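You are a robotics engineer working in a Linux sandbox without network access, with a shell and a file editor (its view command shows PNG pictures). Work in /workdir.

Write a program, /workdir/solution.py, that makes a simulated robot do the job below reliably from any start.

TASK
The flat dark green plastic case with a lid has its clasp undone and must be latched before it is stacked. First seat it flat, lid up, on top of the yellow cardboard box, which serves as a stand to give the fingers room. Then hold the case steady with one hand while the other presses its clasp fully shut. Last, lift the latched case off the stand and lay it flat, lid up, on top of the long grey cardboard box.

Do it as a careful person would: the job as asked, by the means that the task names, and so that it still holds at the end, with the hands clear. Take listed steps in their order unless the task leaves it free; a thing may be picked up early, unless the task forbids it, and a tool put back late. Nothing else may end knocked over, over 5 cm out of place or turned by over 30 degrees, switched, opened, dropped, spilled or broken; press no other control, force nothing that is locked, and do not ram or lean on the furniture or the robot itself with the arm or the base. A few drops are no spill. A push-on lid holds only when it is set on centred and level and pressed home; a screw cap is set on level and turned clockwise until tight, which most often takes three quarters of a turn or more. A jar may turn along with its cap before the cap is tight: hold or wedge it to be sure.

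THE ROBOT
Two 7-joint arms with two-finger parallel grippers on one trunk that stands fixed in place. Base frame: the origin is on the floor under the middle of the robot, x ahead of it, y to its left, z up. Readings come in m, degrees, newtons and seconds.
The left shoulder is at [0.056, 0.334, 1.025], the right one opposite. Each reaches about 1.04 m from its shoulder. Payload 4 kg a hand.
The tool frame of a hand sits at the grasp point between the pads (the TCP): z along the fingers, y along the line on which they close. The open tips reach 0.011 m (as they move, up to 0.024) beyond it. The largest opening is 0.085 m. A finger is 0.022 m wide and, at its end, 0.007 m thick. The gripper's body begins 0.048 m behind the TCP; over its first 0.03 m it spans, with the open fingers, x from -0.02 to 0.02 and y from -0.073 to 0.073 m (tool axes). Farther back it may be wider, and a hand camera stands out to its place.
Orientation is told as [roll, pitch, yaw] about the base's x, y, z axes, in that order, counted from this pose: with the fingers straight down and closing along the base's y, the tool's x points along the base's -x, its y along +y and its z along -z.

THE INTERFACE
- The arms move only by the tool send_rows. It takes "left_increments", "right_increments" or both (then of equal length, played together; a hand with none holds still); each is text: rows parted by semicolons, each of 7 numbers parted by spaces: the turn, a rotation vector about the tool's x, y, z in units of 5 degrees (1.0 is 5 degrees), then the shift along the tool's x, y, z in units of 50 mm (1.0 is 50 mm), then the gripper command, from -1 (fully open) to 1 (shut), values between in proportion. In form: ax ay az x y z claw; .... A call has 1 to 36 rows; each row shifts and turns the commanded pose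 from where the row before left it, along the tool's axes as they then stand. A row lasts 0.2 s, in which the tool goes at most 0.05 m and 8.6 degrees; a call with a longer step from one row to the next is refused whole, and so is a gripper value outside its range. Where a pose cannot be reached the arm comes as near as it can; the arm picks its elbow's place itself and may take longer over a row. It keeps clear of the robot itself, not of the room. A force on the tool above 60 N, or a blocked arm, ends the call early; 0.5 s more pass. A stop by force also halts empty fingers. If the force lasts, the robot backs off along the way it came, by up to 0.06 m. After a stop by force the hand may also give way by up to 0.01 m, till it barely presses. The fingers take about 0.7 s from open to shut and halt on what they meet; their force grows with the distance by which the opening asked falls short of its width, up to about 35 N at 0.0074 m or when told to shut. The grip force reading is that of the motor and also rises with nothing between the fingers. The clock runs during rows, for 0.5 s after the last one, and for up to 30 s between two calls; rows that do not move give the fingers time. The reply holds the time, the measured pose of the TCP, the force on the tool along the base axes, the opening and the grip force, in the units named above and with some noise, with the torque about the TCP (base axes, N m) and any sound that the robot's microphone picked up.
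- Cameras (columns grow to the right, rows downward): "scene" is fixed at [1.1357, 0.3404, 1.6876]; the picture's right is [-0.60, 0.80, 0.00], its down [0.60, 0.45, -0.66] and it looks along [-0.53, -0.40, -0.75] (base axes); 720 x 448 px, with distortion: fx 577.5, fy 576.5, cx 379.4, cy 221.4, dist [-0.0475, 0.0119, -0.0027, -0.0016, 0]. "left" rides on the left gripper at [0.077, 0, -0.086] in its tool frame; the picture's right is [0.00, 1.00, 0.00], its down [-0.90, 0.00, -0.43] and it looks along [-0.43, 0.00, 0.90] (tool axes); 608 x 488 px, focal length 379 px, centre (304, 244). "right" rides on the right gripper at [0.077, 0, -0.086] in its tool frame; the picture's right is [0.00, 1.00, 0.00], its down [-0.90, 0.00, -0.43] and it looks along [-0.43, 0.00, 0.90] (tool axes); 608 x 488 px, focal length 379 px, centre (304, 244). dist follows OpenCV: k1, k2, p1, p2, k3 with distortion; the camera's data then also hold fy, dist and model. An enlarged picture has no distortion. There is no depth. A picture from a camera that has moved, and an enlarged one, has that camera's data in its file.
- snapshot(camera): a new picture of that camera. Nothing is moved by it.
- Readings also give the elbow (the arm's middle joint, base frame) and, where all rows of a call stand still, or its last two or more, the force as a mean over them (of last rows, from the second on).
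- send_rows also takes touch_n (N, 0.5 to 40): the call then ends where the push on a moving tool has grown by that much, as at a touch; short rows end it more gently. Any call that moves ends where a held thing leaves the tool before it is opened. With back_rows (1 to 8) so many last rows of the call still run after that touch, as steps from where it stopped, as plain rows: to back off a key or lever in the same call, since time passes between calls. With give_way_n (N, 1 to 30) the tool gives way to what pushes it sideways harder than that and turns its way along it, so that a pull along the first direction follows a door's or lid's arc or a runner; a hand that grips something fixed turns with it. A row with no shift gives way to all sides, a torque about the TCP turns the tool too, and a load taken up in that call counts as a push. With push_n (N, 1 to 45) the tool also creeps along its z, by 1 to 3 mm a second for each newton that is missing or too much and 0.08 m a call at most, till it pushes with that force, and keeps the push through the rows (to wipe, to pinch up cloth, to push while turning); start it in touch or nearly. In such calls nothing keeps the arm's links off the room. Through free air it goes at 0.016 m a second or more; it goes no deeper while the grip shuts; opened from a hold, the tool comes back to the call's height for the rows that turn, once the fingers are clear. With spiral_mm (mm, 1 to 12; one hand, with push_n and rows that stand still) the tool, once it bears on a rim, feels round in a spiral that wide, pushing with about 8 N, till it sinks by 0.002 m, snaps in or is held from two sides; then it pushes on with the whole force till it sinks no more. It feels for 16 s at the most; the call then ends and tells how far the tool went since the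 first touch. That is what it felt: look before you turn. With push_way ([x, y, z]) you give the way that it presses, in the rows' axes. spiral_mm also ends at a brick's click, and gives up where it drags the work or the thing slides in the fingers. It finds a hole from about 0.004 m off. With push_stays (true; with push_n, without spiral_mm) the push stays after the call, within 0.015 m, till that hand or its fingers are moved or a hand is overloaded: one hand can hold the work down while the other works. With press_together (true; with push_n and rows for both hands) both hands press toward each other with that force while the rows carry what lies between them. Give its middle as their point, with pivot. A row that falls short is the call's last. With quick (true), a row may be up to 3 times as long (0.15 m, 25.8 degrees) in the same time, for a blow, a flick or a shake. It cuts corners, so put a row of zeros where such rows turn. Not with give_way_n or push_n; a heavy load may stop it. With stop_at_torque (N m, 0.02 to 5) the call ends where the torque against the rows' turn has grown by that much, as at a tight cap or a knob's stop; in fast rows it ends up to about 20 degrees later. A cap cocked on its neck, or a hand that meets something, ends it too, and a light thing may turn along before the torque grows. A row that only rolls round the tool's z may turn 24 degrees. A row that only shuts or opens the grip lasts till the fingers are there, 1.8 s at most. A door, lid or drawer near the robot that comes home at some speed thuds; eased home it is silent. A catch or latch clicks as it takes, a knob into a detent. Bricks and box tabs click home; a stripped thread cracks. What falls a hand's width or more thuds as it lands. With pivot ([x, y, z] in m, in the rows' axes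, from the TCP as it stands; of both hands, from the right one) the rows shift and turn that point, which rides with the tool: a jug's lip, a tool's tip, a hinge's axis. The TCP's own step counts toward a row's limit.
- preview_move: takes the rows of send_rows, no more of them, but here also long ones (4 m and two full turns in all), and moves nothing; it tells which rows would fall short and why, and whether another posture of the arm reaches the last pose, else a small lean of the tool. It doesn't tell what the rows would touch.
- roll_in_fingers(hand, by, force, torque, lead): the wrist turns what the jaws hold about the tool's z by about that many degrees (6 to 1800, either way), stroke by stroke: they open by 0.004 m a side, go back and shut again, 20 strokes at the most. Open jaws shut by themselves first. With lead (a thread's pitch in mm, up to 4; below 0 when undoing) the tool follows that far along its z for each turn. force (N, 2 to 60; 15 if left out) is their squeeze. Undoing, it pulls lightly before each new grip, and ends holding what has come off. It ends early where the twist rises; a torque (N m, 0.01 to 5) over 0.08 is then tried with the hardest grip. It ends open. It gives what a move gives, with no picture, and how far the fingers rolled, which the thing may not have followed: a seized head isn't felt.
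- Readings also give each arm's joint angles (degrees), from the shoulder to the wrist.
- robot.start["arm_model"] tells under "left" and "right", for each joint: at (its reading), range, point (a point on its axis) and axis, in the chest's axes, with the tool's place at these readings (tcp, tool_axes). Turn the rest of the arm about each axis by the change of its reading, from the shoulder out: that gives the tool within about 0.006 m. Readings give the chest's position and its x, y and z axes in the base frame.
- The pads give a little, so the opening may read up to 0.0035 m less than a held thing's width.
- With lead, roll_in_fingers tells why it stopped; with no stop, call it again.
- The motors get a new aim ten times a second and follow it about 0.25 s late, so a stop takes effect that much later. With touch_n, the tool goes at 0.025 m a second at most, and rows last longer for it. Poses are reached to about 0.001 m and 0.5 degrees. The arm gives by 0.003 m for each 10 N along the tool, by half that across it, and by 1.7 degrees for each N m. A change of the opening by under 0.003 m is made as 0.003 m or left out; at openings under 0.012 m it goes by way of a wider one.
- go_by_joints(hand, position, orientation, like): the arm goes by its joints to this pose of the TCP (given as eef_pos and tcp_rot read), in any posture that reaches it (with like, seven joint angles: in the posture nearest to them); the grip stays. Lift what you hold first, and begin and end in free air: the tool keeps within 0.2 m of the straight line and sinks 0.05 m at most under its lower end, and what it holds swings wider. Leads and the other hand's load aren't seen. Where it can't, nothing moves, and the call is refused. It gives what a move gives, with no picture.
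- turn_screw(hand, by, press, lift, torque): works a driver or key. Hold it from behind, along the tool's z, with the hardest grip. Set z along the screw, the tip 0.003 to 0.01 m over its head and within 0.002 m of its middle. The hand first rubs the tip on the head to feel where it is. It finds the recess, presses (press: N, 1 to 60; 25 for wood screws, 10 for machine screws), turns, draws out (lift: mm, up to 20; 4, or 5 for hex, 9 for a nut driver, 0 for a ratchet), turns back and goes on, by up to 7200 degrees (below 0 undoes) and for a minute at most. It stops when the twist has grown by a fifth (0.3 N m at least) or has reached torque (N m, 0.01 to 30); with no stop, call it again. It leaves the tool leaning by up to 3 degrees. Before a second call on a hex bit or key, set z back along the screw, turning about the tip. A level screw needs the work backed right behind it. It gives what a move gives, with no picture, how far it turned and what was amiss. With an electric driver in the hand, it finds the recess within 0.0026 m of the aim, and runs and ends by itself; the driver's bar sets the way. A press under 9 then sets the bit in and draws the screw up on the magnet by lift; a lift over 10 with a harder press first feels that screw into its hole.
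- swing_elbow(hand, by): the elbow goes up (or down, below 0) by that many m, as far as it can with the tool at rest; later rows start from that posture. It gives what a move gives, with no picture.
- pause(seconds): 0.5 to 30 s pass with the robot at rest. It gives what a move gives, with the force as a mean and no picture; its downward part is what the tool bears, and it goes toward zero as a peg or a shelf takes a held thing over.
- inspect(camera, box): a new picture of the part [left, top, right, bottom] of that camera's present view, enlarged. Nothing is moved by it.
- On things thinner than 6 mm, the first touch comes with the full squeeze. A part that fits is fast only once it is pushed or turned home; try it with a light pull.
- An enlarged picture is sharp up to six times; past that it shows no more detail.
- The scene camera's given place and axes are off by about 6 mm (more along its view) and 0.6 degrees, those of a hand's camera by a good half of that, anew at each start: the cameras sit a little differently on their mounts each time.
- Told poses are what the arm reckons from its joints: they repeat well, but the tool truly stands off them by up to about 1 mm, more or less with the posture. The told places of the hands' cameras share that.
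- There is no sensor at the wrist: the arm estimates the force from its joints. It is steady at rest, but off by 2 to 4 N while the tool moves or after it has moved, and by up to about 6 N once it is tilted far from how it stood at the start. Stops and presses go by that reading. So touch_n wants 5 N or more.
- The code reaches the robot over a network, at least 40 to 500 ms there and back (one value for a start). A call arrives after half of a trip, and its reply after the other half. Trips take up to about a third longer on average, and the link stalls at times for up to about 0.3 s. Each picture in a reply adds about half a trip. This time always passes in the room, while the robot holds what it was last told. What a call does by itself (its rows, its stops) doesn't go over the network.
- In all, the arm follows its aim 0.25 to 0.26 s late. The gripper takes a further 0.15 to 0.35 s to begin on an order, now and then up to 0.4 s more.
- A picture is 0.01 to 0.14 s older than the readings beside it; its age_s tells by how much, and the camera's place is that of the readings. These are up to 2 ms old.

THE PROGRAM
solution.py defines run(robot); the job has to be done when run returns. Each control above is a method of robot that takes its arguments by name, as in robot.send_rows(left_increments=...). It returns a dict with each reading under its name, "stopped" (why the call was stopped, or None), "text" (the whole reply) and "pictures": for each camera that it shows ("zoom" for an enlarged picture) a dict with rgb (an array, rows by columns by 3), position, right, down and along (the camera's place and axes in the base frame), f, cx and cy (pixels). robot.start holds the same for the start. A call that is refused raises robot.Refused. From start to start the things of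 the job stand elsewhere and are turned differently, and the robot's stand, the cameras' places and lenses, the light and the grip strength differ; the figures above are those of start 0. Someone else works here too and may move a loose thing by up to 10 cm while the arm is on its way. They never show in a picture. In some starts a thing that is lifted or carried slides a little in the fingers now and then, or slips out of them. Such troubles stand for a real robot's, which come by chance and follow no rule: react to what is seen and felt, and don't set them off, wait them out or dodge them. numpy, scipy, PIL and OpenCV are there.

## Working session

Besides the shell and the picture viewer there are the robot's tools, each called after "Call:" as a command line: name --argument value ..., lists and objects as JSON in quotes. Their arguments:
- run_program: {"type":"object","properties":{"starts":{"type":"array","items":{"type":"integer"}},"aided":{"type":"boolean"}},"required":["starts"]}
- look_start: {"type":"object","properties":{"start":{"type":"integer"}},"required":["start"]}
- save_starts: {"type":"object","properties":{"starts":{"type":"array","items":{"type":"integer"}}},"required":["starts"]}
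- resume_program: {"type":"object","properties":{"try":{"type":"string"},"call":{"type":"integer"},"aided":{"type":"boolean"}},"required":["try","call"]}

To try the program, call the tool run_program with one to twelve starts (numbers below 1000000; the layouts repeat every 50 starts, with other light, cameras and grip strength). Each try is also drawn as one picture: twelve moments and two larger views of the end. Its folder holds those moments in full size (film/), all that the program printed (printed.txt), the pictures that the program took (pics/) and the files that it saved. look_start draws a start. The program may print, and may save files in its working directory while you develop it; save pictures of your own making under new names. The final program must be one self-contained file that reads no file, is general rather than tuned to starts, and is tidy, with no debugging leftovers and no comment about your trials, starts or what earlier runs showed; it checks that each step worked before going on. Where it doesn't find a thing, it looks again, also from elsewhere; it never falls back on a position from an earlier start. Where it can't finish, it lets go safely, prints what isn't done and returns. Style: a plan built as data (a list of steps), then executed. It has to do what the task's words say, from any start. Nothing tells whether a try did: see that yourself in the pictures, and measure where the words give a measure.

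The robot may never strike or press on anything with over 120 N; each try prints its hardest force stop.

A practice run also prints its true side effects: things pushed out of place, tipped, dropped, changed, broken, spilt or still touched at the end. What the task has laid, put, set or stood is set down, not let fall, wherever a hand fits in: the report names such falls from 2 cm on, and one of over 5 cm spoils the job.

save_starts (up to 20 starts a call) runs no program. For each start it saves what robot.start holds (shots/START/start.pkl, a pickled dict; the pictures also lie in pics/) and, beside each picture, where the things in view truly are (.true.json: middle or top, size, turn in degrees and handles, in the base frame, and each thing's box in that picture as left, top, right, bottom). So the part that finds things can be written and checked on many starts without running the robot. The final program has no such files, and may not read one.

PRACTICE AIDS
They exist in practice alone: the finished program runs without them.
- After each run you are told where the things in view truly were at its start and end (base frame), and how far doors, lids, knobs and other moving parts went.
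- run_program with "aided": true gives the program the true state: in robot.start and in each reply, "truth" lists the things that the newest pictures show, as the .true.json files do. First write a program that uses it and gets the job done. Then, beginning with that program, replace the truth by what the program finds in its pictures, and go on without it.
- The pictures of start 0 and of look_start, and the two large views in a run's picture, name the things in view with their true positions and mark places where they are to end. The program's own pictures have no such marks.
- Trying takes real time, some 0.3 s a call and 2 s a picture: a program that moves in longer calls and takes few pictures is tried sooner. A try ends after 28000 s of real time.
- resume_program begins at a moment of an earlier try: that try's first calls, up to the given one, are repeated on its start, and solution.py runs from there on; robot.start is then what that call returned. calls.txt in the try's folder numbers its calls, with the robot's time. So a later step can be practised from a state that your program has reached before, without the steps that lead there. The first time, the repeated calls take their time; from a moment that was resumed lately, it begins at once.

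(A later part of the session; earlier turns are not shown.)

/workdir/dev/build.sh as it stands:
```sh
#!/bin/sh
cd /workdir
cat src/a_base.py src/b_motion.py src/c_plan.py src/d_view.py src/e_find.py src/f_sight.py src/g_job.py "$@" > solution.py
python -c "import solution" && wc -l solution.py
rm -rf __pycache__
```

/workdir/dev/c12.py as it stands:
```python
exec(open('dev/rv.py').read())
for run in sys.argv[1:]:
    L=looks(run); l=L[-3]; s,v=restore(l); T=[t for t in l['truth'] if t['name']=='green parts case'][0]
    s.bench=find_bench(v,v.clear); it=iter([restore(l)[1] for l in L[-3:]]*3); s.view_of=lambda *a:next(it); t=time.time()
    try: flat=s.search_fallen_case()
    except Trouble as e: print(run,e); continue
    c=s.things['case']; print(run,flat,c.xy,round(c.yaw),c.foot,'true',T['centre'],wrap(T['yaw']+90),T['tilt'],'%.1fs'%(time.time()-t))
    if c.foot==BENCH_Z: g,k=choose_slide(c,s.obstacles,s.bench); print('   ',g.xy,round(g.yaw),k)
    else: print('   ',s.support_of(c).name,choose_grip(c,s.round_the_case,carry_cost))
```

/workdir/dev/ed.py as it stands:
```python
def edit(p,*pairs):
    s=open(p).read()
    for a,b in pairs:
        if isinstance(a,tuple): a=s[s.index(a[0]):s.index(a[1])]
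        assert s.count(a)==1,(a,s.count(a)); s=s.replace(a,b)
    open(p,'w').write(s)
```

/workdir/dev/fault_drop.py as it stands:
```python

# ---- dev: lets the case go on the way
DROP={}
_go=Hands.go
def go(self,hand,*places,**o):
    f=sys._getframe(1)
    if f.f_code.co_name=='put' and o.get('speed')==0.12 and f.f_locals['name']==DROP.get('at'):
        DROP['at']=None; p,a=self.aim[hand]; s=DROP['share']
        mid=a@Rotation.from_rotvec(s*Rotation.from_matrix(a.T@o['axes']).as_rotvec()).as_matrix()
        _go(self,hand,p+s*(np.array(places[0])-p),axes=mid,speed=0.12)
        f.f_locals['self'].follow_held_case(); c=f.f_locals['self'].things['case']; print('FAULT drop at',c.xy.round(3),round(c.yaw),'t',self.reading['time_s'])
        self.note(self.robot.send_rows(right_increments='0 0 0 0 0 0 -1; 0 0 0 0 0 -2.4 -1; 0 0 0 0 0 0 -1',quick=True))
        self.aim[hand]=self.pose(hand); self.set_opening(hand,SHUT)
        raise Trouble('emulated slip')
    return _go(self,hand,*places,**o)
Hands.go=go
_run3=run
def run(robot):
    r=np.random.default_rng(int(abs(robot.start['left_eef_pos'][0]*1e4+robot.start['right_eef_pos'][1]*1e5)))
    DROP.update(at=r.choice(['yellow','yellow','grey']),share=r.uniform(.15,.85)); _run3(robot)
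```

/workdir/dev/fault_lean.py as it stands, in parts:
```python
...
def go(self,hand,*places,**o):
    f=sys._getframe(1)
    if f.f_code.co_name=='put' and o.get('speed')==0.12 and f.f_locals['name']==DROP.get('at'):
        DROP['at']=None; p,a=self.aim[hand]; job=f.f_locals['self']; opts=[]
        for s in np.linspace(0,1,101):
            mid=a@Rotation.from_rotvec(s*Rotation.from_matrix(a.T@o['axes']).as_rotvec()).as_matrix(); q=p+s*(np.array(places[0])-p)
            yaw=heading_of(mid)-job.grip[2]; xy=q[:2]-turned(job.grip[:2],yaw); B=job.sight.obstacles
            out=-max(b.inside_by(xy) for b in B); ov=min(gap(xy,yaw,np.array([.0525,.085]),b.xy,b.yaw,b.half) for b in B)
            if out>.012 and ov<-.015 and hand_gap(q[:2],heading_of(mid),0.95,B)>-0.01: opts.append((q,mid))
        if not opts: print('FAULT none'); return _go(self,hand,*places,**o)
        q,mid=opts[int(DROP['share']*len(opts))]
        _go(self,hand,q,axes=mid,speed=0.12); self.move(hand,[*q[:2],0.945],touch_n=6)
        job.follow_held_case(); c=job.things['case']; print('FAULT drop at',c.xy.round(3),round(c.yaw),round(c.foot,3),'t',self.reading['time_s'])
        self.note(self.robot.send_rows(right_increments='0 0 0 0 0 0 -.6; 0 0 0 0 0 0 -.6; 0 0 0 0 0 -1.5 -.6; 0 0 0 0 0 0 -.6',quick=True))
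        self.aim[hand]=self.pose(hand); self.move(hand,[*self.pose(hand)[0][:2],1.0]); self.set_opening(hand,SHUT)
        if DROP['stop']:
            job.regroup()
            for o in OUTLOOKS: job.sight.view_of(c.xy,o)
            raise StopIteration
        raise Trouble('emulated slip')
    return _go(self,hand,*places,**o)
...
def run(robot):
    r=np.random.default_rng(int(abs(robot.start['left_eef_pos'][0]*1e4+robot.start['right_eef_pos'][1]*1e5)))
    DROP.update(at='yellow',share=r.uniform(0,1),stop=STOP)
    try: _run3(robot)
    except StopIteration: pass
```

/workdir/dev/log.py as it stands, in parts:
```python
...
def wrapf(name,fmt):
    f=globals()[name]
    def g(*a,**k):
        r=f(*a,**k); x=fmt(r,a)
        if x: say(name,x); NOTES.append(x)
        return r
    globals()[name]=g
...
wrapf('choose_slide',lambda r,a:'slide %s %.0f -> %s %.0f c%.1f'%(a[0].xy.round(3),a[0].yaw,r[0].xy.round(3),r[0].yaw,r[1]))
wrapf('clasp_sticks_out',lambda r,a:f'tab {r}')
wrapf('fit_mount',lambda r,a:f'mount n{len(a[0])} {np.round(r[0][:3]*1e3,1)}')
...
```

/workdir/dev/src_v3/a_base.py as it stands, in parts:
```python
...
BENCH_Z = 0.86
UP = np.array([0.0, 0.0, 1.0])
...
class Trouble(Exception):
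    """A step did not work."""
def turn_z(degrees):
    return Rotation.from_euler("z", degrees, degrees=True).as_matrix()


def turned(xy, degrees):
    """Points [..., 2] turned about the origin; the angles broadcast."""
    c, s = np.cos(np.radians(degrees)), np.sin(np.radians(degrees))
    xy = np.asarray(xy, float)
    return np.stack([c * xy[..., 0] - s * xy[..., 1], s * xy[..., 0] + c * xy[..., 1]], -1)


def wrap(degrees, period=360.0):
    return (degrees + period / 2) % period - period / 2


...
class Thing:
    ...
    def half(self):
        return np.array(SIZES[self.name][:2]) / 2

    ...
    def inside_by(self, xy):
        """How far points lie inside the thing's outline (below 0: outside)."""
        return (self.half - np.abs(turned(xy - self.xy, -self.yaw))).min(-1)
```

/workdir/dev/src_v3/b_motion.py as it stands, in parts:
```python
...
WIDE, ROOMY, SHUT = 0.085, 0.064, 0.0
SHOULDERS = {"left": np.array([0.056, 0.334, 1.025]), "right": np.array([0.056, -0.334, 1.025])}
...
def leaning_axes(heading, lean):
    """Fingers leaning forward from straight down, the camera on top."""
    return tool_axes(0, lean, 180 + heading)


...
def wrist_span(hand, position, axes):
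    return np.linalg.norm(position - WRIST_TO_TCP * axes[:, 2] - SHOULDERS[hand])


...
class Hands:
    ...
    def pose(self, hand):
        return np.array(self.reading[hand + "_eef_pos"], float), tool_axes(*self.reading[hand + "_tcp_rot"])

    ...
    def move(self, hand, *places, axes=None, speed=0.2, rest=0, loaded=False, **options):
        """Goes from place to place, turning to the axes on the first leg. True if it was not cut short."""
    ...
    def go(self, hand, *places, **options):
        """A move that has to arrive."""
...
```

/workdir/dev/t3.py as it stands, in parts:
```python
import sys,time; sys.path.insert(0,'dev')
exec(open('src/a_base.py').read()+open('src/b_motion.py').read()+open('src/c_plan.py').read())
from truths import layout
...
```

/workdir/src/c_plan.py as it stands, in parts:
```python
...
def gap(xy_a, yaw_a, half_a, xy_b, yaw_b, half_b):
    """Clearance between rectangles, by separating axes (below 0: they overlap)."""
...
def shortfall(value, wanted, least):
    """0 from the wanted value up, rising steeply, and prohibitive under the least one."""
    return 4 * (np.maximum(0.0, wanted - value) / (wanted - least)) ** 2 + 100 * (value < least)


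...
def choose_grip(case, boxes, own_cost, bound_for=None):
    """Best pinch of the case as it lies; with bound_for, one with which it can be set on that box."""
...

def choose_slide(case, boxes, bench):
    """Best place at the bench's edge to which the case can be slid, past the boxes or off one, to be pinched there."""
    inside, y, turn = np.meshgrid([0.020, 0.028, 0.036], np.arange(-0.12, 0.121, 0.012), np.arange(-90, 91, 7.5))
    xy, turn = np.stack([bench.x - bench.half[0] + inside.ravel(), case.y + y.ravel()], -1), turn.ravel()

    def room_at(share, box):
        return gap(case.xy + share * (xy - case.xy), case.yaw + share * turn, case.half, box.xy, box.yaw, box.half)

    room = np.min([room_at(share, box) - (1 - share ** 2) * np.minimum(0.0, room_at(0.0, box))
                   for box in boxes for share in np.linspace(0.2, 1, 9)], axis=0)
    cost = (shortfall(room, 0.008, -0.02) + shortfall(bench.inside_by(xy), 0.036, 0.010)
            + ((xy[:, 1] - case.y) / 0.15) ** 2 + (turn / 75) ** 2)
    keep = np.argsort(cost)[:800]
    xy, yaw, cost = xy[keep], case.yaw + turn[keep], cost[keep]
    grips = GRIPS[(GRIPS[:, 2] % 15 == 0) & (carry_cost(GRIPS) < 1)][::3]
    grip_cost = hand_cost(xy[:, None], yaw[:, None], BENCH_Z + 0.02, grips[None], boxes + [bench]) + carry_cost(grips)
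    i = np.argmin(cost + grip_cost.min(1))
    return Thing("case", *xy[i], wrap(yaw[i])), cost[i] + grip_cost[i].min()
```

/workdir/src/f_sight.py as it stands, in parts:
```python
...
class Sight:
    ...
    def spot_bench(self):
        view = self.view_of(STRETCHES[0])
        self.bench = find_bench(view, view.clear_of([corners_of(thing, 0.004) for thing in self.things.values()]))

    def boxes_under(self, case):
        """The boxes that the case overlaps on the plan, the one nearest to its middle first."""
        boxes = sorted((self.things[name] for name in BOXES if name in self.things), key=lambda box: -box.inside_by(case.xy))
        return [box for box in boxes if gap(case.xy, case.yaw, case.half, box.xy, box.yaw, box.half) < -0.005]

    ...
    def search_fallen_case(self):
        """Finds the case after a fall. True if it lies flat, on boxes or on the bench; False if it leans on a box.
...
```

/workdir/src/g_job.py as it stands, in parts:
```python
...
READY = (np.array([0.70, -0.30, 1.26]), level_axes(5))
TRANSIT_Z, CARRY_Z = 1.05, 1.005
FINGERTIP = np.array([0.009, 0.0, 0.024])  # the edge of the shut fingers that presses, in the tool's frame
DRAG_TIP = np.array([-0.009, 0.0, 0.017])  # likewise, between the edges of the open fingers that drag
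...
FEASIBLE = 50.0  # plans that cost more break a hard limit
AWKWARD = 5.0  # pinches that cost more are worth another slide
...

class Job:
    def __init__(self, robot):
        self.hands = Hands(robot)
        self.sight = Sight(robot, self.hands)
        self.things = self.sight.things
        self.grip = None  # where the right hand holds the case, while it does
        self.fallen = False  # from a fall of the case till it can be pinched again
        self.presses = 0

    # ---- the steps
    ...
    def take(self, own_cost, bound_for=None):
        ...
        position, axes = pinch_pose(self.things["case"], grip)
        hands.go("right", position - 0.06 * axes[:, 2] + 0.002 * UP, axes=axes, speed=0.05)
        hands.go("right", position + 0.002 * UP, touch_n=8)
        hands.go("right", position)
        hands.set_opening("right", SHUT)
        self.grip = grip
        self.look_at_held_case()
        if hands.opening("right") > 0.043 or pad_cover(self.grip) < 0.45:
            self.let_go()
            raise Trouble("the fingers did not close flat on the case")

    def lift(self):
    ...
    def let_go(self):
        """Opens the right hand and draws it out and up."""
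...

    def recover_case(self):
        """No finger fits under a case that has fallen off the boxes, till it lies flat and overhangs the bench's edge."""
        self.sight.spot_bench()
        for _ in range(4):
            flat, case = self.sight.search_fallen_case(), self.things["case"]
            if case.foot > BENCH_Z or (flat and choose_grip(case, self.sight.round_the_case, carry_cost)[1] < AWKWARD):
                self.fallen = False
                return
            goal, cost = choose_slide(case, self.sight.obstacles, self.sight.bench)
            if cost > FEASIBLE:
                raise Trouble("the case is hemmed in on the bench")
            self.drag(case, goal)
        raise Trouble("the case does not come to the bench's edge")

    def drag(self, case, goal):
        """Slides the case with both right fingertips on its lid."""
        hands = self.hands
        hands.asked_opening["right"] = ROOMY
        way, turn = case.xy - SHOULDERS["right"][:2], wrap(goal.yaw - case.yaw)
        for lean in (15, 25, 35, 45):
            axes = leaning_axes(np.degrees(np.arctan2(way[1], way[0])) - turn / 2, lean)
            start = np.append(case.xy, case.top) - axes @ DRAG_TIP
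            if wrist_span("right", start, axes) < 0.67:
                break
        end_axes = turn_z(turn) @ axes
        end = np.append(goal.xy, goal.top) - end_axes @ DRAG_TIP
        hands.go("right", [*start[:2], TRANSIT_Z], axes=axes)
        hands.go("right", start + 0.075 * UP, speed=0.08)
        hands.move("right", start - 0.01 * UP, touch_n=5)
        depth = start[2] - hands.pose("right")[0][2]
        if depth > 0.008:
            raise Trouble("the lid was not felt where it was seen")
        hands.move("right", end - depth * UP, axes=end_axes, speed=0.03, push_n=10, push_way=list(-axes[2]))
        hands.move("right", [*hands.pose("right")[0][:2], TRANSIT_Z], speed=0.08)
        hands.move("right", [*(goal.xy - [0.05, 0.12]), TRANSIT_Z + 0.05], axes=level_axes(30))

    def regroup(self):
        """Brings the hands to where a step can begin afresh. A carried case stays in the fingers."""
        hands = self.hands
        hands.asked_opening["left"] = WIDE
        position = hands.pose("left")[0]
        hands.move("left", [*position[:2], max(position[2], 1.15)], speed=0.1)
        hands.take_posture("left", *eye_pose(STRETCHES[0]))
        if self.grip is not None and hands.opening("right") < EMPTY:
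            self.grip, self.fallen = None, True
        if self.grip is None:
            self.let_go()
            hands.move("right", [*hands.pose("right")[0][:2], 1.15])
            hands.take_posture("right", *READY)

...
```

View /workdir/runs/034_start164/film.png

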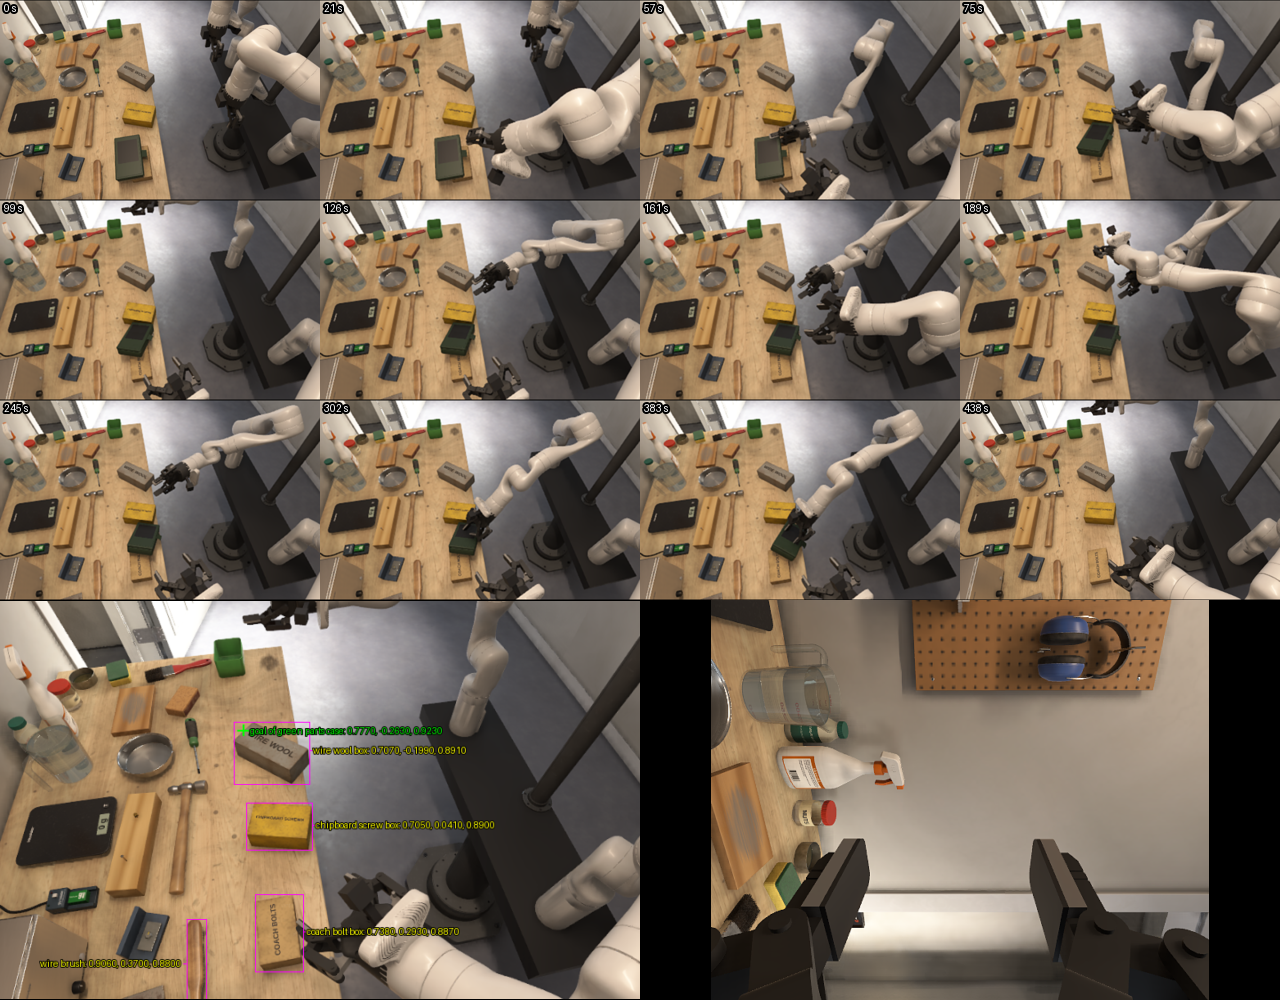

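```bash
cd /workdir && python - <<'E'
exec(open('dev/ed.py').read())
edit('src/c_plan.py',(('def choose_slide','''    cost = (shortfall(room, 0.008'''),'''def choose_push(case, box, others, bench):
    """Shortest push on its raised end that takes a leaning case off the box: the finger's way on the plan, and the cost."""
    angle, length = (values.ravel() for values in np.meshgrid(np.arange(-180, 180, 10), np.arange(0.01, 0.121, 0.004)))
    ways = turned([1.0, 0.0], angle)
    goals = case.xy + length[:, None] * ways
    contacts = case.xy - ways / (np.abs(turned(ways, -case.yaw)) / case.half).max(1, keepdims=True)
    cost = (length / 0.05 + shortfall(box.inside_by(contacts), 0.0, -0.03) + shortfall(bench.inside_by(goals), 0.06, 0.03)
            + shortfall(gap(goals, case.yaw, case.half, box.xy, box.yaw, box.half), 0.016, 0.006))
    for other in others:
        cost += shortfall(gap(goals, case.yaw, case.half, other.xy, other.yaw, other.half), 0.0, -0.04)
    i = np.argmin(cost)
    return contacts[i] - 0.035 * ways[i], contacts[i] + (length[i] - 0.008) * ways[i], cost[i]


def choose_slide(case, boxes, bench):
    """Best place at the bench's edge to which the case can be slid, straight and past the boxes, to be pinched there."""
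    inside, y, turn = np.meshgrid([0.020, 0.028, 0.036], np.arange(-0.12, 0.121, 0.012), np.arange(-90, 91, 7.5))
    xy, turn = np.stack([bench.x - bench.half[0] + inside.ravel(), case.y + y.ravel()], -1), turn.ravel()
    room = np.min([gap(case.xy + share * (xy - case.xy), case.yaw + share * turn, case.half, box.xy, box.yaw, box.half)
                   for box in boxes for share in np.linspace(0.2, 1, 9)], axis=0)
'''),("(turn / 75) ** 2","(turn / 50) ** 2"))
edit('src/g_job.py',(("    def recover_case(self):","    def regroup(self"),'''    def recover_case(self):
        """No finger fits under a case that has fallen off the boxes, till it lies flat and overhangs the bench's edge."""
        self.sight.spot_bench()
        for _ in range(4):
            flat, case = self.sight.search_fallen_case(), self.things["case"]
            if not flat:
                self.push_off(case)
            elif case.foot == BENCH_Z and choose_grip(case, self.sight.round_the_case, carry_cost)[1] > AWKWARD:
                self.drag_to_edge(case)
            else:
                self.fallen = False
                return
            self.regroup()
        raise Trouble("the case does not come to the bench's edge")

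    def push_off(self, case):
        """Pushes a leaning case down off its box with the shut right fingers, which stay above the boxes."""
        box = self.sight.boxes_under(case)[0]
        start, end, cost = choose_push(case, box, [other for other in self.sight.obstacles if other is not box], self.sight.bench)
        if cost > FEASIBLE:
            raise Trouble("the case is wedged between the boxes")
        axes = poking_axes(start)
        start, end = (np.append(xy, PUSH_Z) - FINGERTIP[2] * axes[:, 2] for xy in (start, end))
        self.hands.asked_opening["right"] = SHUT
        self.hands.go("right", [*start[:2], TRANSIT_Z], axes=axes)
        self.hands.go("right", start, touch_n=8)
        self.hands.move("right", end, touch_n=15)

    def drag_to_edge(self, case):
        """Slides the case on the bench with both right fingertips on its lid."""
        hands = self.hands
        goal, cost = choose_slide(case, self.sight.obstacles, self.sight.bench)
        if cost > FEASIBLE:
            raise Trouble("the case is hemmed in on the bench")
        turn = wrap(goal.yaw - case.yaw)
        axes, end_axes = (turn_z(share * turn) @ poking_axes(case.xy) for share in (-0.5, 0.5))
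        start = np.append(case.xy, case.top) - axes @ DRAG_TIP
        end = np.append(goal.xy, goal.top) - end_axes @ DRAG_TIP
        hands.asked_opening["right"] = ROOMY
        hands.go("right", [*start[:2], TRANSIT_Z], axes=axes)
        hands.go("right", start + 0.025 * UP, speed=0.08)
        hands.move("right", start - 0.01 * UP, touch_n=5)
        depth = start[2] - hands.pose("right")[0][2]
        if abs(depth) > 0.008:
            raise Trouble("the lid was not felt where it was seen")
        hands.move("right", end - depth * UP, axes=end_axes, speed=0.03, push_n=10, push_way=list(-axes[2]))

'''),('''class Job:
''','''def poking_axes(xy):
    """Axes of the right hand, as upright as its reach allows, for fingertips that work at this place."""
    way = xy - SHOULDERS["right"][:2]
    for lean in (15, 25, 35, 45):
        axes = leaning_axes(np.degrees(np.arctan2(way[1], way[0])), lean)
        if wrist_span("right", np.append(xy, PUSH_Z), axes) < 0.66:
            break
    return axes


class Job:
'''),("TRANSIT_Z, CARRY_Z = 1.05, 1.005","TRANSIT_Z, CARRY_Z, PUSH_Z = 1.05, 1.005, 0.936"),
('''            self.let_go()
            hands.move("right", [*hands.pose("right")[0][:2], 1.15])
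''','''            self.let_go()
            hands.move("right", [*hands.pose("right")[0][:2], 1.15])
''' ))
edit('dev/log.py',("wrapf('clasp_sticks_out'","wrapf('choose_push',lambda r,a:'push %s -> %s c%.1f'%(r[0].round(3),r[1].round(3),r[2]))\nwrapf('clasp_sticks_out'"))
edit('dev/c12.py',("    if c.foot==BENCH_Z:","    if not flat: b=s.boxes_under(c)[0]; print('   ',b.name,choose_push(c,b,[o for o in s.obstacles if o is not b],s.bench))\n    elif c.foot==BENCH_Z:"))
E
python dev/c12.py 033_start160 033_start164
```

```text
033_start160 False [0.721 0.063] -7 0.86 true [0.721, 0.062, 0.908] -10.0 24 4.6s
    yellow (array([ 0.701, -0.056]), array([0.711, 0.004]), np.float64(1.34214767195676))
033_start164 False [0.733 0.191] -44 0.86 true [0.729, 0.191, 0.917] -32.0 26 4.6s
    brown (array([0.646, 0.223]), array([0.749, 0.186]), np.float64(2.1961933272419993))
```

```bash
cd /workdir && python - <<'E'
exec(open('dev/ed.py').read())
edit('dev/fault_lean.py',("ov=min(gap(xy,yaw,np.array([.0525,.085]),b.xy,b.yaw,b.half) for b in B)","ov,ov2=sorted(gap(xy,yaw,np.array([.0525,.085]),b.xy,b.yaw,b.half) for b in B)[:2]"),("if out>.012 and ov<-.015","if out>.012 and ov<-.025 and ov2>0"),("at='yellow'","at=AT"))
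E
echo "STOP=False; AT='yellow'" > dev/nostop.py; dev/build.sh dev/log.py dev/fault_lean.py dev/nostop.py
```

```text
1436 solution.py
```

Call:
run_program --starts '[160,164,153,171]' --aided true

```text
start 160: the program ran to its end; ended at 294 s after 154 calls; force stops 0; side effects: none; picture: runs/035_start160/film.png
truly, at the start (base frame, m): green parts case middle [0.769, 0.215, 0.93], turned -90.0 degrees; chipboard screw box middle [0.695, -0.082, 0.89], turned 40.0 degrees; green case clasp middle [0.705, 0.215, 0.949], turned to 70.0 degrees (shut 0.0, open 80.0); wire wool box middle [0.73, -0.413, 0.891], turned 32.0 degrees; green case lid middle [0.77, 0.215, 0.95], turned to -0.0 degrees (shut 0.0, open 170.0); coach bolt box middle [0.73, 0.235, 0.887], turned -90.0 degrees
truly, at the end (base frame, m): green parts case middle [0.726, -0.407, 0.937], turned 168.0 degrees; chipboard screw box middle [0.695, -0.082, 0.89], turned 40.0 degrees; green case clasp middle [0.738, -0.353, 0.947], turned to -0.0 degrees (shut 0.0, open 80.0); wire wool box middle [0.73, -0.413, 0.891], turned 32.0 degrees; green case lid middle [0.726, -0.408, 0.957], turned to -0.0 degrees (shut 0.0, open 170.0); cross screwdriver middle [0.925, -0.33, 0.875], turned 98.0 degrees; hammer middle [0.948, -0.04, 0.876], turned -93.0 degrees
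truly, parts that move: green case clasp turns from 0 (shut) to 80 (open) degrees: 70 at the start, -0 to 70 on the way, -0 at the end; green case lid turns from 0 (shut) to 170 (open) degrees: -0 at the start, -0 to -0 on the way, -0 at the end; bracket bolt turns from 0 (shut) to 200 (open) degrees: 0 at the start, 0 to 0 on the way, 0 at the end; started nail slides from 0 (shut) to 24 (open) mm: 0 at the start, 0 to 0 on the way, 0 at the end; left workbench drawer slides from 0 (shut) to 544 (open) mm: 0 at the start, 0 to 0 on the way, 0 at the end; started screw turns from 0 (shut) to 1656 (open) degrees: 0 at the start, 0 to 0 on the way, 0 at the end; right workbench drawer slides from 0 (shut) to 544 (open) mm: 0 at the start, 0 to 0 on the way, 0 at the end
FAULT drop at [0.717 0.036] -33 0.925 t 70.8
Trying to seat the case on the yellow box: emulated slip.
TILT 89.6 27
121.7 right hand out of reach, approached as far as the arm can: row 3 (row 3: joint 4, 7 at its end (1 is at the shoulder); short by 0.
TRUE MOVE 131.3 brown [0.73  0.235] [0.733 0.279]
seen moved 134.1 16 brown [0.731 0.236] -90 -> [0.733 0.28 ] 84
Done: the latched case lies on the grey box.
mount n15 [ 1.1 -2.3 10.8]; g[-32 -72  22] c0.9; rest0.7; push [ 0.682 -0.058] -> [0.705 0.007] c1.8; g[-44 -72  22] c300.7; slide [0.728 0.117] -25 -> [0.665 0.081] -47 c0.4; g[-36 -66  60] c0.1; g[-36 -66  60] c0.1; rest0.9; g[ 32 -66  75] c0.2; g[ 32 -66  75] c0.2; press yaw -16 True; tab False; g[-36 -66  68] c0.2; rest0.0
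43 views cpu 47 {'case': (2.8, 1.0), 'yellow': (1.7, 1.6), 'grey': (2.1, 0.9), 'brown': (1.2, 0.6), 'tub': (2.9, 1.0)}

start 164: the program ran to its end; ended at 174 s after 86 calls; force stops 0; side effects: none; picture: runs/035_start164/film.png
truly, at the start (base frame, m): green parts case middle [0.769, 0.265, 0.93], turned -90.0 degrees; chipboard screw box middle [0.71, 0.05, 0.89], turned 160.0 degrees; green case clasp middle [0.705, 0.265, 0.949], turned to 70.0 degrees (shut 0.0, open 80.0); wire wool box middle [0.707, -0.199, 0.891], turned 137.0 degrees; coach bolt box middle [0.73, 0.285, 0.887], turned -90.0 degrees; green case lid middle [0.77, 0.265, 0.95], turned to -0.0 degrees (shut 0.0, open 170.0)
truly, at the end (base frame, m): green parts case middle [0.803, 0.157, 0.875], turned -113.0 degrees; chipboard screw box middle [0.71, 0.05, 0.89], turned 160.0 degrees; green case clasp middle [0.745, 0.182, 0.893], turned to 66.9 degrees (shut 0.0, open 80.0); wire wool box middle [0.707, -0.199, 0.891], turned 137.0 degrees; coach bolt box middle [0.73, 0.285, 0.887], turned -90.0 degrees; green case lid middle [0.804, 0.157, 0.895], turned to -0.0 degrees (shut 0.0, open 170.0); wire brush middle [0.906, 0.37, 0.88], turned -88.0 degrees
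truly, parts that move: green case clasp turns from 0 (shut) to 80 (open) degrees: 70 at the start, 66.9 to 70 on the way, 66.9 at the end; green case lid turns from 0 (shut) to 170 (open) degrees: -0 at the start, -0 to -0 on the way, -0 at the end; bracket bolt turns from 0 (shut) to 200 (open) degrees: 0 at the start, 0 to 0 on the way, 0 at the end; started nail slides from 0 (shut) to 24 (open) mm: 0 at the start, 0 to 0 on the way, 0 at the end; left workbench drawer slides from 0 (shut) to 544 (open) mm: 0 at the start, 0 to 0 on the way, 0 at the end; ultrasonic bath power button slides from 0 (shut) to 2 (open) mm: -0 at the start, -0 to -0 on the way, -0 at the end; ultrasonic bath timer knob turns from 0 (shut) to 270 (open) degrees: 0 at the start, 0 to 0 on the way, 0 at the end; started screw turns from 0 (shut) to 1656 (open) degrees: 0 at the start, 0 to 0 on the way, 0 at the end
FAULT drop at [0.741 0.196] -14 0.924 t 71.5
Trying to seat the case on the yellow box: emulated slip.
TILT 89.6 25
Trying to seat the case on the yellow box: the case is hemmed in on the bench.
Trying to seat the case on the yellow box: the case is hemmed in on the bench.
Trying to seat the case on the yellow box: the case is hemmed in on the bench.
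Not done: seat the case on the yellow box; latch the clasp; lay the case on the grey box.
mount n15 [ 1.7 -1.   6.4]; g[-32 -69   8] c1.2; rest0.6; push [0.653 0.222] -> [0.752 0.186] c2.0; g[-40 -69  98] c1029.3; slide [0.803 0.158] -25 -> [0.665 0.182] -108 c107.0; g[-40 -69  98] c1052.8; slide [0.804 0.157] -23 -> [0.665 0.181] -105 c107.3; g[-40 -69  98] c1055.4; slide [0.803 0.157] -23 -> [0.664 0.181] -106 c107.5
21 views cpu 26 {'case': (1.7, 0.7), 'yellow': (1.5, 1.1), 'grey': (2.0, 0.4), 'brown': (1.8, 0.8)}

start 153: the program ran to its end; ended at 244 s after 118 calls; force stops 0; side effects: green case tipped; picture: runs/035_start153/film.png
truly, at the start (base frame, m): green parts case middle [0.719, 0.215, 0.93], turned -90.0 degrees; chipboard screw box middle [0.709, -0.112, 0.89], turned 152.0 degrees; green case clasp middle [0.655, 0.215, 0.949], turned to 70.0 degrees (shut 0.0, open 80.0); wire wool box middle [0.699, -0.393, 0.891], turned 18.0 degrees; green case lid middle [0.72, 0.215, 0.95], turned to -0.0 degrees (shut 0.0, open 170.0); coach bolt box middle [0.68, 0.235, 0.887], turned -90.0 degrees
truly, at the end (base frame, m): green parts case middle [0.764, 0.114, 0.914], turned -106.0 degrees; chipboard screw box middle [0.709, -0.112, 0.89], turned 152.0 degrees; green case clasp middle [0.783, 0.109, 0.977], turned to 70.0 degrees (shut 0.0, open 80.0); wire wool box middle [0.699, -0.393, 0.891], turned 18.0 degrees; coach bolt box middle [0.68, 0.235, 0.887], turned -90.0 degrees; wire brush middle [0.856, 0.32, 0.88], turned -88.0 degrees; green case lid middle [0.784, 0.109, 0.912], turned to 0.0 degrees (shut 0.0, open 170.0); cross screwdriver middle [0.875, -0.33, 0.875], turned 98.0 degrees
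truly, parts that move: green case clasp turns from 0 (shut) to 80 (open) degrees: 70 at the start, 70 to 70 on the way, 70 at the end; green case lid turns from 0 (shut) to 170 (open) degrees: -0 at the start, -0 to -0 on the way, 0 at the end; bracket bolt turns from 0 (shut) to 200 (open) degrees: 0 at the start, 0 to 0 on the way, 0 at the end; started nail slides from 0 (shut) to 24 (open) mm: 0 at the start, 0 to 0 on the way, 0 at the end; left workbench drawer slides from 0 (shut) to 544 (open) mm: 0 at the start, 0 to 0 on the way, 0 at the end; ultrasonic bath power button slides from 0 (shut) to 2 (open) mm: -0 at the start, -0 to -0 on the way, -0 at the end; ultrasonic bath timer knob turns from 0 (shut) to 270 (open) degrees: 0 at the start, 0 to 0 on the way, 0 at the end; started screw turns from 0 (shut) to 1656 (open) degrees: 0 at the start, 0 to 0 on the way, 0 at the end
FAULT drop at [0.717 0.128] -11 0.925 t 77.0
Trying to seat the case on the yellow box: emulated slip.
TILT 97.5 90
Trying to seat the case on the yellow box: the fallen case was not found lying lid up.
Trying to seat the case on the yellow box: the fallen case was not found lying lid up.
Trying to seat the case on the yellow box: the fallen case was not found lying lid up.
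Not done: seat the case on the yellow box; latch the clasp; lay the case on the grey box.
mount n14 [-1.8  0.7  1.9]; g[-32 -72  22] c0.9; rest0.1
41 views cpu 54 {'case': (1.1, 0.5), 'yellow': (2.4, 1.3), 'grey': (2.3, 1.5), 'brown': (2.1, 0.5)}

start 171: the program ran to its end; ended at 239 s after 118 calls; force stops 0; side effects: green case tipped; picture: runs/035_start171/film.png
truly, at the start (base frame, m): green parts case middle [0.719, 0.165, 0.93], turned -90.0 degrees; chipboard screw box middle [0.692, -0.055, 0.89], turned 145.0 degrees; green case clasp middle [0.655, 0.165, 0.949], turned to 70.0 degrees (shut 0.0, open 80.0); wire wool box middle [0.78, -0.537, 0.891], turned -92.0 degrees; green case lid middle [0.72, 0.165, 0.95], turned to -0.0 degrees (shut 0.0, open 170.0); coach bolt box middle [0.68, 0.185, 0.887], turned -90.0 degrees
truly, at the end (base frame, m): green parts case middle [0.764, 0.08, 0.914], turned -109.0 degrees; chipboard screw box middle [0.692, -0.055, 0.89], turned 145.0 degrees; green case clasp middle [0.782, 0.074, 0.977], turned to 70.0 degrees (shut 0.0, open 80.0); wire wool box middle [0.78, -0.537, 0.891], turned -92.0 degrees; coach bolt box middle [0.68, 0.185, 0.887], turned -90.0 degrees; wire brush middle [0.856, 0.27, 0.88], turned -88.0 degrees; green case lid middle [0.783, 0.074, 0.912], turned to 0.0 degrees (shut 0.0, open 170.0); cross screwdriver middle [0.875, -0.38, 0.875], turned 98.0 degrees; hammer middle [0.898, -0.09, 0.876], turned -93.0 degrees
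truly, parts that move: green case clasp turns from 0 (shut) to 80 (open) degrees: 70 at the start, 70 to 70 on the way, 70 at the end; green case lid turns from 0 (shut) to 170 (open) degrees: -0 at the start, -0 to -0 on the way, 0 at the end; bracket bolt turns from 0 (shut) to 200 (open) degrees: 0 at the start, 0 to 0 on the way, 0 at the end; started nail slides from 0 (shut) to 24 (open) mm: 0 at the start, 0 to 0 on the way, 0 at the end; left workbench drawer slides from 0 (shut) to 544 (open) mm: 0 at the start, 0 to 0 on the way, 0 at the end; started screw turns from 0 (shut) to 1656 (open) degrees: 0 at the start, 0 to 0 on the way, 0 at the end; ultrasonic bath power button slides from 0 (shut) to 2 (open) mm: -0 at the start, -0 to -0 on the way, -0 at the end; ultrasonic bath timer knob turns from 0 (shut) to 270 (open) degrees: 0 at the start, 0 to 0 on the way, 0 at the end
seen moved 68.0 10 tub [ 0.78  -0.761] 7 -> [ 0.766 -0.733] -80
FAULT drop at [0.713 0.101] -13 0.926 t 75.3
Trying to seat the case on the yellow box: emulated slip.
TILT 95.6 90
Trying to seat the case on the yellow box: the fallen case was not found lying lid up.
Trying to seat the case on the yellow box: the fallen case was not found lying lid up.
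Trying to seat the case on the yellow box: the fallen case was not found lying lid up.
Not done: seat the case on the yellow box; latch the clasp; lay the case on the grey box.
mount n15 [-2.2 -1.2  4.8]; g[-32 -69  15] c0.8; rest0.1
41 views cpu 53 {'case': (1.4, 0.8), 'yellow': (1.6, 0.9), 'grey': (1.2, 0.3), 'brown': (1.0, 0.7)}
```

```bash
cd /workdir && sed -i "s/DROP.update(at=r.choice(\['yellow','yellow','grey'\]),share=r.uniform(.15,.85))/DROP.update(at='grey',share=r.uniform(.5,.7))/; s/^        f.f_locals\['self'\].follow_held_case()/        self.move(hand,[*self.pose(hand)[0][:2],0.95],touch_n=6); f.f_locals['self'].follow_held_case()/" dev/fault_drop.py && dev/build.sh dev/log.py dev/fault_drop.py
```

```text
1423 solution.py
```

Call:
run_program --starts '[151,171,155]' --aided true

```text
start 151: the program ran to its end; ended at 331 s after 142 calls; force stops 0; side effects: none; picture: runs/036_start151/film.png
truly, at the start (base frame, m): green parts case middle [0.769, 0.215, 0.93], turned -90.0 degrees; chipboard screw box middle [0.784, -0.122, 0.89], turned 89.0 degrees; green case clasp middle [0.705, 0.215, 0.949], turned to 70.0 degrees (shut 0.0, open 80.0); wire wool box middle [0.682, -0.495, 0.891], turned -80.0 degrees
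truly, at the end (base frame, m): green parts case middle [0.65, -0.529, 0.937], turned -100.0 degrees; chipboard screw box middle [0.784, -0.122, 0.89], turned 89.0 degrees; green case clasp middle [0.596, -0.519, 0.947], turned to -0.0 degrees (shut 0.0, open 80.0); wire wool box middle [0.655, -0.512, 0.891], turned -65.0 degrees; green case lid middle [0.651, -0.529, 0.957], turned to -0.0 degrees (shut 0.0, open 170.0); spent battery tub middle [0.81, -0.69, 0.895], turned -90.0 degrees; sanding block middle [0.965, -0.525, 0.875], turned -114.0 degrees; cross screwdriver middle [0.925, -0.33, 0.875], turned 98.0 degrees
truly, parts that move: green case clasp turns from 0 (shut) to 80 (open) degrees: 70 at the start, -0 to 70 on the way, -0 at the end; green case lid turns from 0 (shut) to 170 (open) degrees: -0 at the start, -0 to -0 on the way, -0 at the end; bracket bolt turns from 0 (shut) to 200 (open) degrees: 0 at the start, 0 to 0 on the way, 0 at the end; left workbench drawer slides from 0 (shut) to 544 (open) mm: 0 at the start, 0 to 0 on the way, 0 at the end; started screw turns from 0 (shut) to 1656 (open) degrees: 0 at the start, 0 to 0 on the way, 0 at the end; ultrasonic bath power button slides from 0 (shut) to 2 (open) mm: -0 at the start, -0 to -0 on the way, -0 at the end; ultrasonic bath timer knob turns from 0 (shut) to 270 (open) degrees: 0 at the start, 0 to 0 on the way, 0 at the end; started nail slides from 0 (shut) to 24 (open) mm: 0 at the start, 0 to 0 on the way, 0 at the end
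FAULT drop at [ 0.707 -0.39 ] -57 t 192.5
Trying to lay the case on the grey box: emulated slip.
TRUE MOVE 217.6 grey [ 0.682 -0.495] [ 0.655 -0.512]
225.9 left hand out of reach, approached as far as the arm can: row 2 (row 2: the arm would meet the other arm; short by 0.014 m and 4.0
seen moved 236.2 32 grey [ 0.682 -0.494] -80 -> [ 0.655 -0.512] -65
STOP 263.3 stopped in row 3 (right hand): the held thing left the tool; the commanded pose is now the measured 
328.9 right hand out of reach, approached as far as the arm can: row 4 (row 4: joint 2, 6 at its end (1 is at the shoulder); short by 0.
330.0 right hand out of reach, approached as far as the arm can: row 1 (row 1: joint 2, 6 at its end (1 is at the shoulder); short by 0.
Done: the latched case lies on the grey box.
mount n12 [-1.   3.4 -5.5]; g[-32 -72  15] c0.9; rest0.6; g[ 36 -63  82] c0.1; g[ 36 -63  82] c0.1; press yaw -45 True; tab False; g[-36 -66  82] c0.2; rest0.0; g[-44 -72  22] c546.9; slide [ 0.767 -0.299] -41 -> [ 0.664 -0.299] -48 c0.2; g[-28 -66  90] c0.2; g[-36 -60  15] c0.5; rest0.9
42 views cpu 31 {'case': (1.9, 0.9), 'yellow': (1.1, 0.4), 'grey': (1.7, 0.6), 'brown': (0.8, 0.3), 'tub': (6.2, 1.6)}

start 171: the program ran to its end; ended at 274 s after 137 calls; force stops 0; side effects: none; picture: runs/036_start171/film.png
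truly, at the start (base frame, m): green parts case middle [0.719, 0.165, 0.93], turned -90.0 degrees; chipboard screw box middle [0.692, -0.055, 0.89], turned 145.0 degrees; green case clasp middle [0.655, 0.165, 0.949], turned to 70.0 degrees (shut 0.0, open 80.0); wire wool box middle [0.78, -0.537, 0.891], turned -92.0 degrees; green case lid middle [0.72, 0.165, 0.95], turned to -0.0 degrees (shut 0.0, open 170.0); coach bolt box middle [0.68, 0.185, 0.887], turned -90.0 degrees
truly, at the end (base frame, m): green parts case middle [0.775, -0.537, 0.937], turned 165.0 degrees; chipboard screw box middle [0.692, -0.055, 0.89], turned 145.0 degrees; green case clasp middle [0.789, -0.484, 0.947], turned to -0.0 degrees (shut 0.0, open 80.0); wire wool box middle [0.78, -0.538, 0.891], turned -91.0 degrees; green case lid middle [0.775, -0.538, 0.957], turned to -0.0 degrees (shut 0.0, open 170.0); spent battery tub middle [0.76, -0.74, 0.895], turned -90.0 degrees; sanding block middle [0.915, -0.575, 0.875], turned -114.0 degrees; cross screwdriver middle [0.875, -0.38, 0.875], turned 98.0 degrees; paint brush middle [0.94, -0.75, 0.868], turned 13.0 degrees; hammer middle [0.898, -0.09, 0.876], turned -93.0 degrees
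truly, parts that move: green case clasp turns from 0 (shut) to 80 (open) degrees: 70 at the start, -0 to 70 on the way, -0 at the end; green case lid turns from 0 (shut) to 170 (open) degrees: -0 at the start, -0 to -0 on the way, -0 at the end; bracket bolt turns from 0 (shut) to 200 (open) degrees: 0 at the start, 0 to 0 on the way, 0 at the end; started nail slides from 0 (shut) to 24 (open) mm: 0 at the start, 0 to 0 on the way, 0 at the end; left workbench drawer slides from 0 (shut) to 544 (open) mm: 0 at the start, 0 to 0 on the way, 0 at the end; started screw turns from 0 (shut) to 1656 (open) degrees: 0 at the start, 0 to 0 on the way, 0 at the end; ultrasonic bath power button slides from 0 (shut) to 2 (open) mm: -0 at the start, -0 to -0 on the way, -0 at the end; right workbench drawer slides from 0 (shut) to 544 (open) mm: 0 at the start, 0 to 0 on the way, 0 at the end
seen moved 66.1 10 tub [ 0.78  -0.761] 7 -> [ 0.763 -0.739] 90
FAULT drop at [ 0.75  -0.383] -80 t 159.2
Trying to lay the case on the grey box: emulated slip.
229.5 left hand out of reach, approached as far as the arm can: row 2 (row 2: the arm would meet the other arm; short by 0.021 m and 6.0
Done: the latched case lies on the grey box.
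mount n14 [-2.4 -1.3  5.1]; g[-32 -72  15] c0.9; rest0.1; g[ 32 -63  98] c0.0; g[ 32 -63  98] c0.0; press yaw -45 True; tab False; g[ 12 -66  98] c0.0; rest0.0; g[-32 -78  22] c287.7; slide [ 0.691 -0.397] -80 -> [ 0.617 -0.385] -65 c0.4; g[-28 -66 105] c0.3; g[  0 -75 120] c2.3; rest0.0
41 views cpu 27 {'case': (1.4, 0.6), 'yellow': (1.0, 0.7), 'grey': (2.5, 0.5), 'brown': (0.7, 0.8), 'tub': (6.8, 2.2)}

start 155: the program ran to its end; ended at 269 s after 138 calls; force stops 0; side effects: wire wool box was pushed out of place; picture: runs/036_start155/film.png
truly, at the start (base frame, m): green parts case middle [0.719, 0.265, 0.93], turned -90.0 degrees; chipboard screw box middle [0.709, -0.058, 0.89], turned 4.0 degrees; green case clasp middle [0.655, 0.265, 0.949], turned to 70.0 degrees (shut 0.0, open 80.0); wire wool box middle [0.7, -0.212, 0.891], turned 0.0 degrees
truly, at the end (base frame, m): green parts case middle [0.652, -0.266, 0.937], turned -109.0 degrees; chipboard screw box middle [0.709, -0.058, 0.89], turned 4.0 degrees; green case clasp middle [0.6, -0.249, 0.947], turned to -0.0 degrees (shut 0.0, open 80.0); wire wool box middle [0.646, -0.244, 0.891], turned -4.0 degrees; green case lid middle [0.653, -0.267, 0.957], turned to -0.0 degrees (shut 0.0, open 170.0); spent battery tub middle [0.76, -0.64, 0.895], turned -90.0 degrees; cross screwdriver middle [0.875, -0.28, 0.875], turned 98.0 degrees; sanding block middle [0.915, -0.475, 0.875], turned -114.0 degrees
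truly, parts that move: green case clasp turns from 0 (shut) to 80 (open) degrees: 70 at the start, -0 to 70 on the way, -0 at the end; green case lid turns from 0 (shut) to 170 (open) degrees: -0 at the start, -0 to -0 on the way, -0 at the end; bracket bolt turns from 0 (shut) to 200 (open) degrees: 0 at the start, 0 to 0 on the way, 0 at the end; started nail slides from 0 (shut) to 24 (open) mm: 0 at the start, 0 to 0 on the way, 0 at the end; left workbench drawer slides from 0 (shut) to 544 (open) mm: 0 at the start, 0 to 0 on the way, 0 at the end; ultrasonic bath power button slides from 0 (shut) to 2 (open) mm: -0 at the start, -0 to -0 on the way, -0 at the end; started screw turns from 0 (shut) to 1656 (open) degrees: 0 at the start, 0 to 0 on the way, 0 at the end; right workbench drawer slides from 0 (shut) to 544 (open) mm: 0 at the start, 0 to 0 on the way, 0 at the end
FAULT drop at [ 0.706 -0.146] -29 t 166.5
173.8 right hand out of reach, approached as far as the arm can: row 2 (row 2: joint 4 at its end (1 is at the shoulder); short by 0.056
Trying to lay the case on the grey box: emulated slip.
TRUE MOVE 183.4 grey [ 0.7   -0.212] [ 0.646 -0.244]
TILT 183.4 11
seen moved 183.4 28 case [ 0.647 -0.169] -30 -> [ 0.667 -0.135] -29
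TILT 216.7 10
Trying to lay the case on the grey box: the grey box was not found.
seen moved 245.9 44 grey [ 0.699 -0.211] 0 -> [ 0.647 -0.242] -3
TILT 249.8 9
seen moved 257.0 46 case [ 0.647 -0.241] -12 -> [ 0.653 -0.266] -19
Done: the latched case lies on the grey box.
mount n15 [ 0.6 -1.5  0.8]; g[-28 -75  45] c1.9; rest1.5; g[ 32 -66  75] c0.1; g[ 32 -66  75] c0.1; press yaw -85 True; tab False; g[-36 -66  52] c0.2; rest0.1; rest0.0
48 views cpu 33 {'case': (31.1, 7.4), 'yellow': (1.0, 0.3), 'grey': (2.6, 1.6), 'brown': (0.9, 1.0), 'tub': (8.3, 2.0)}
```

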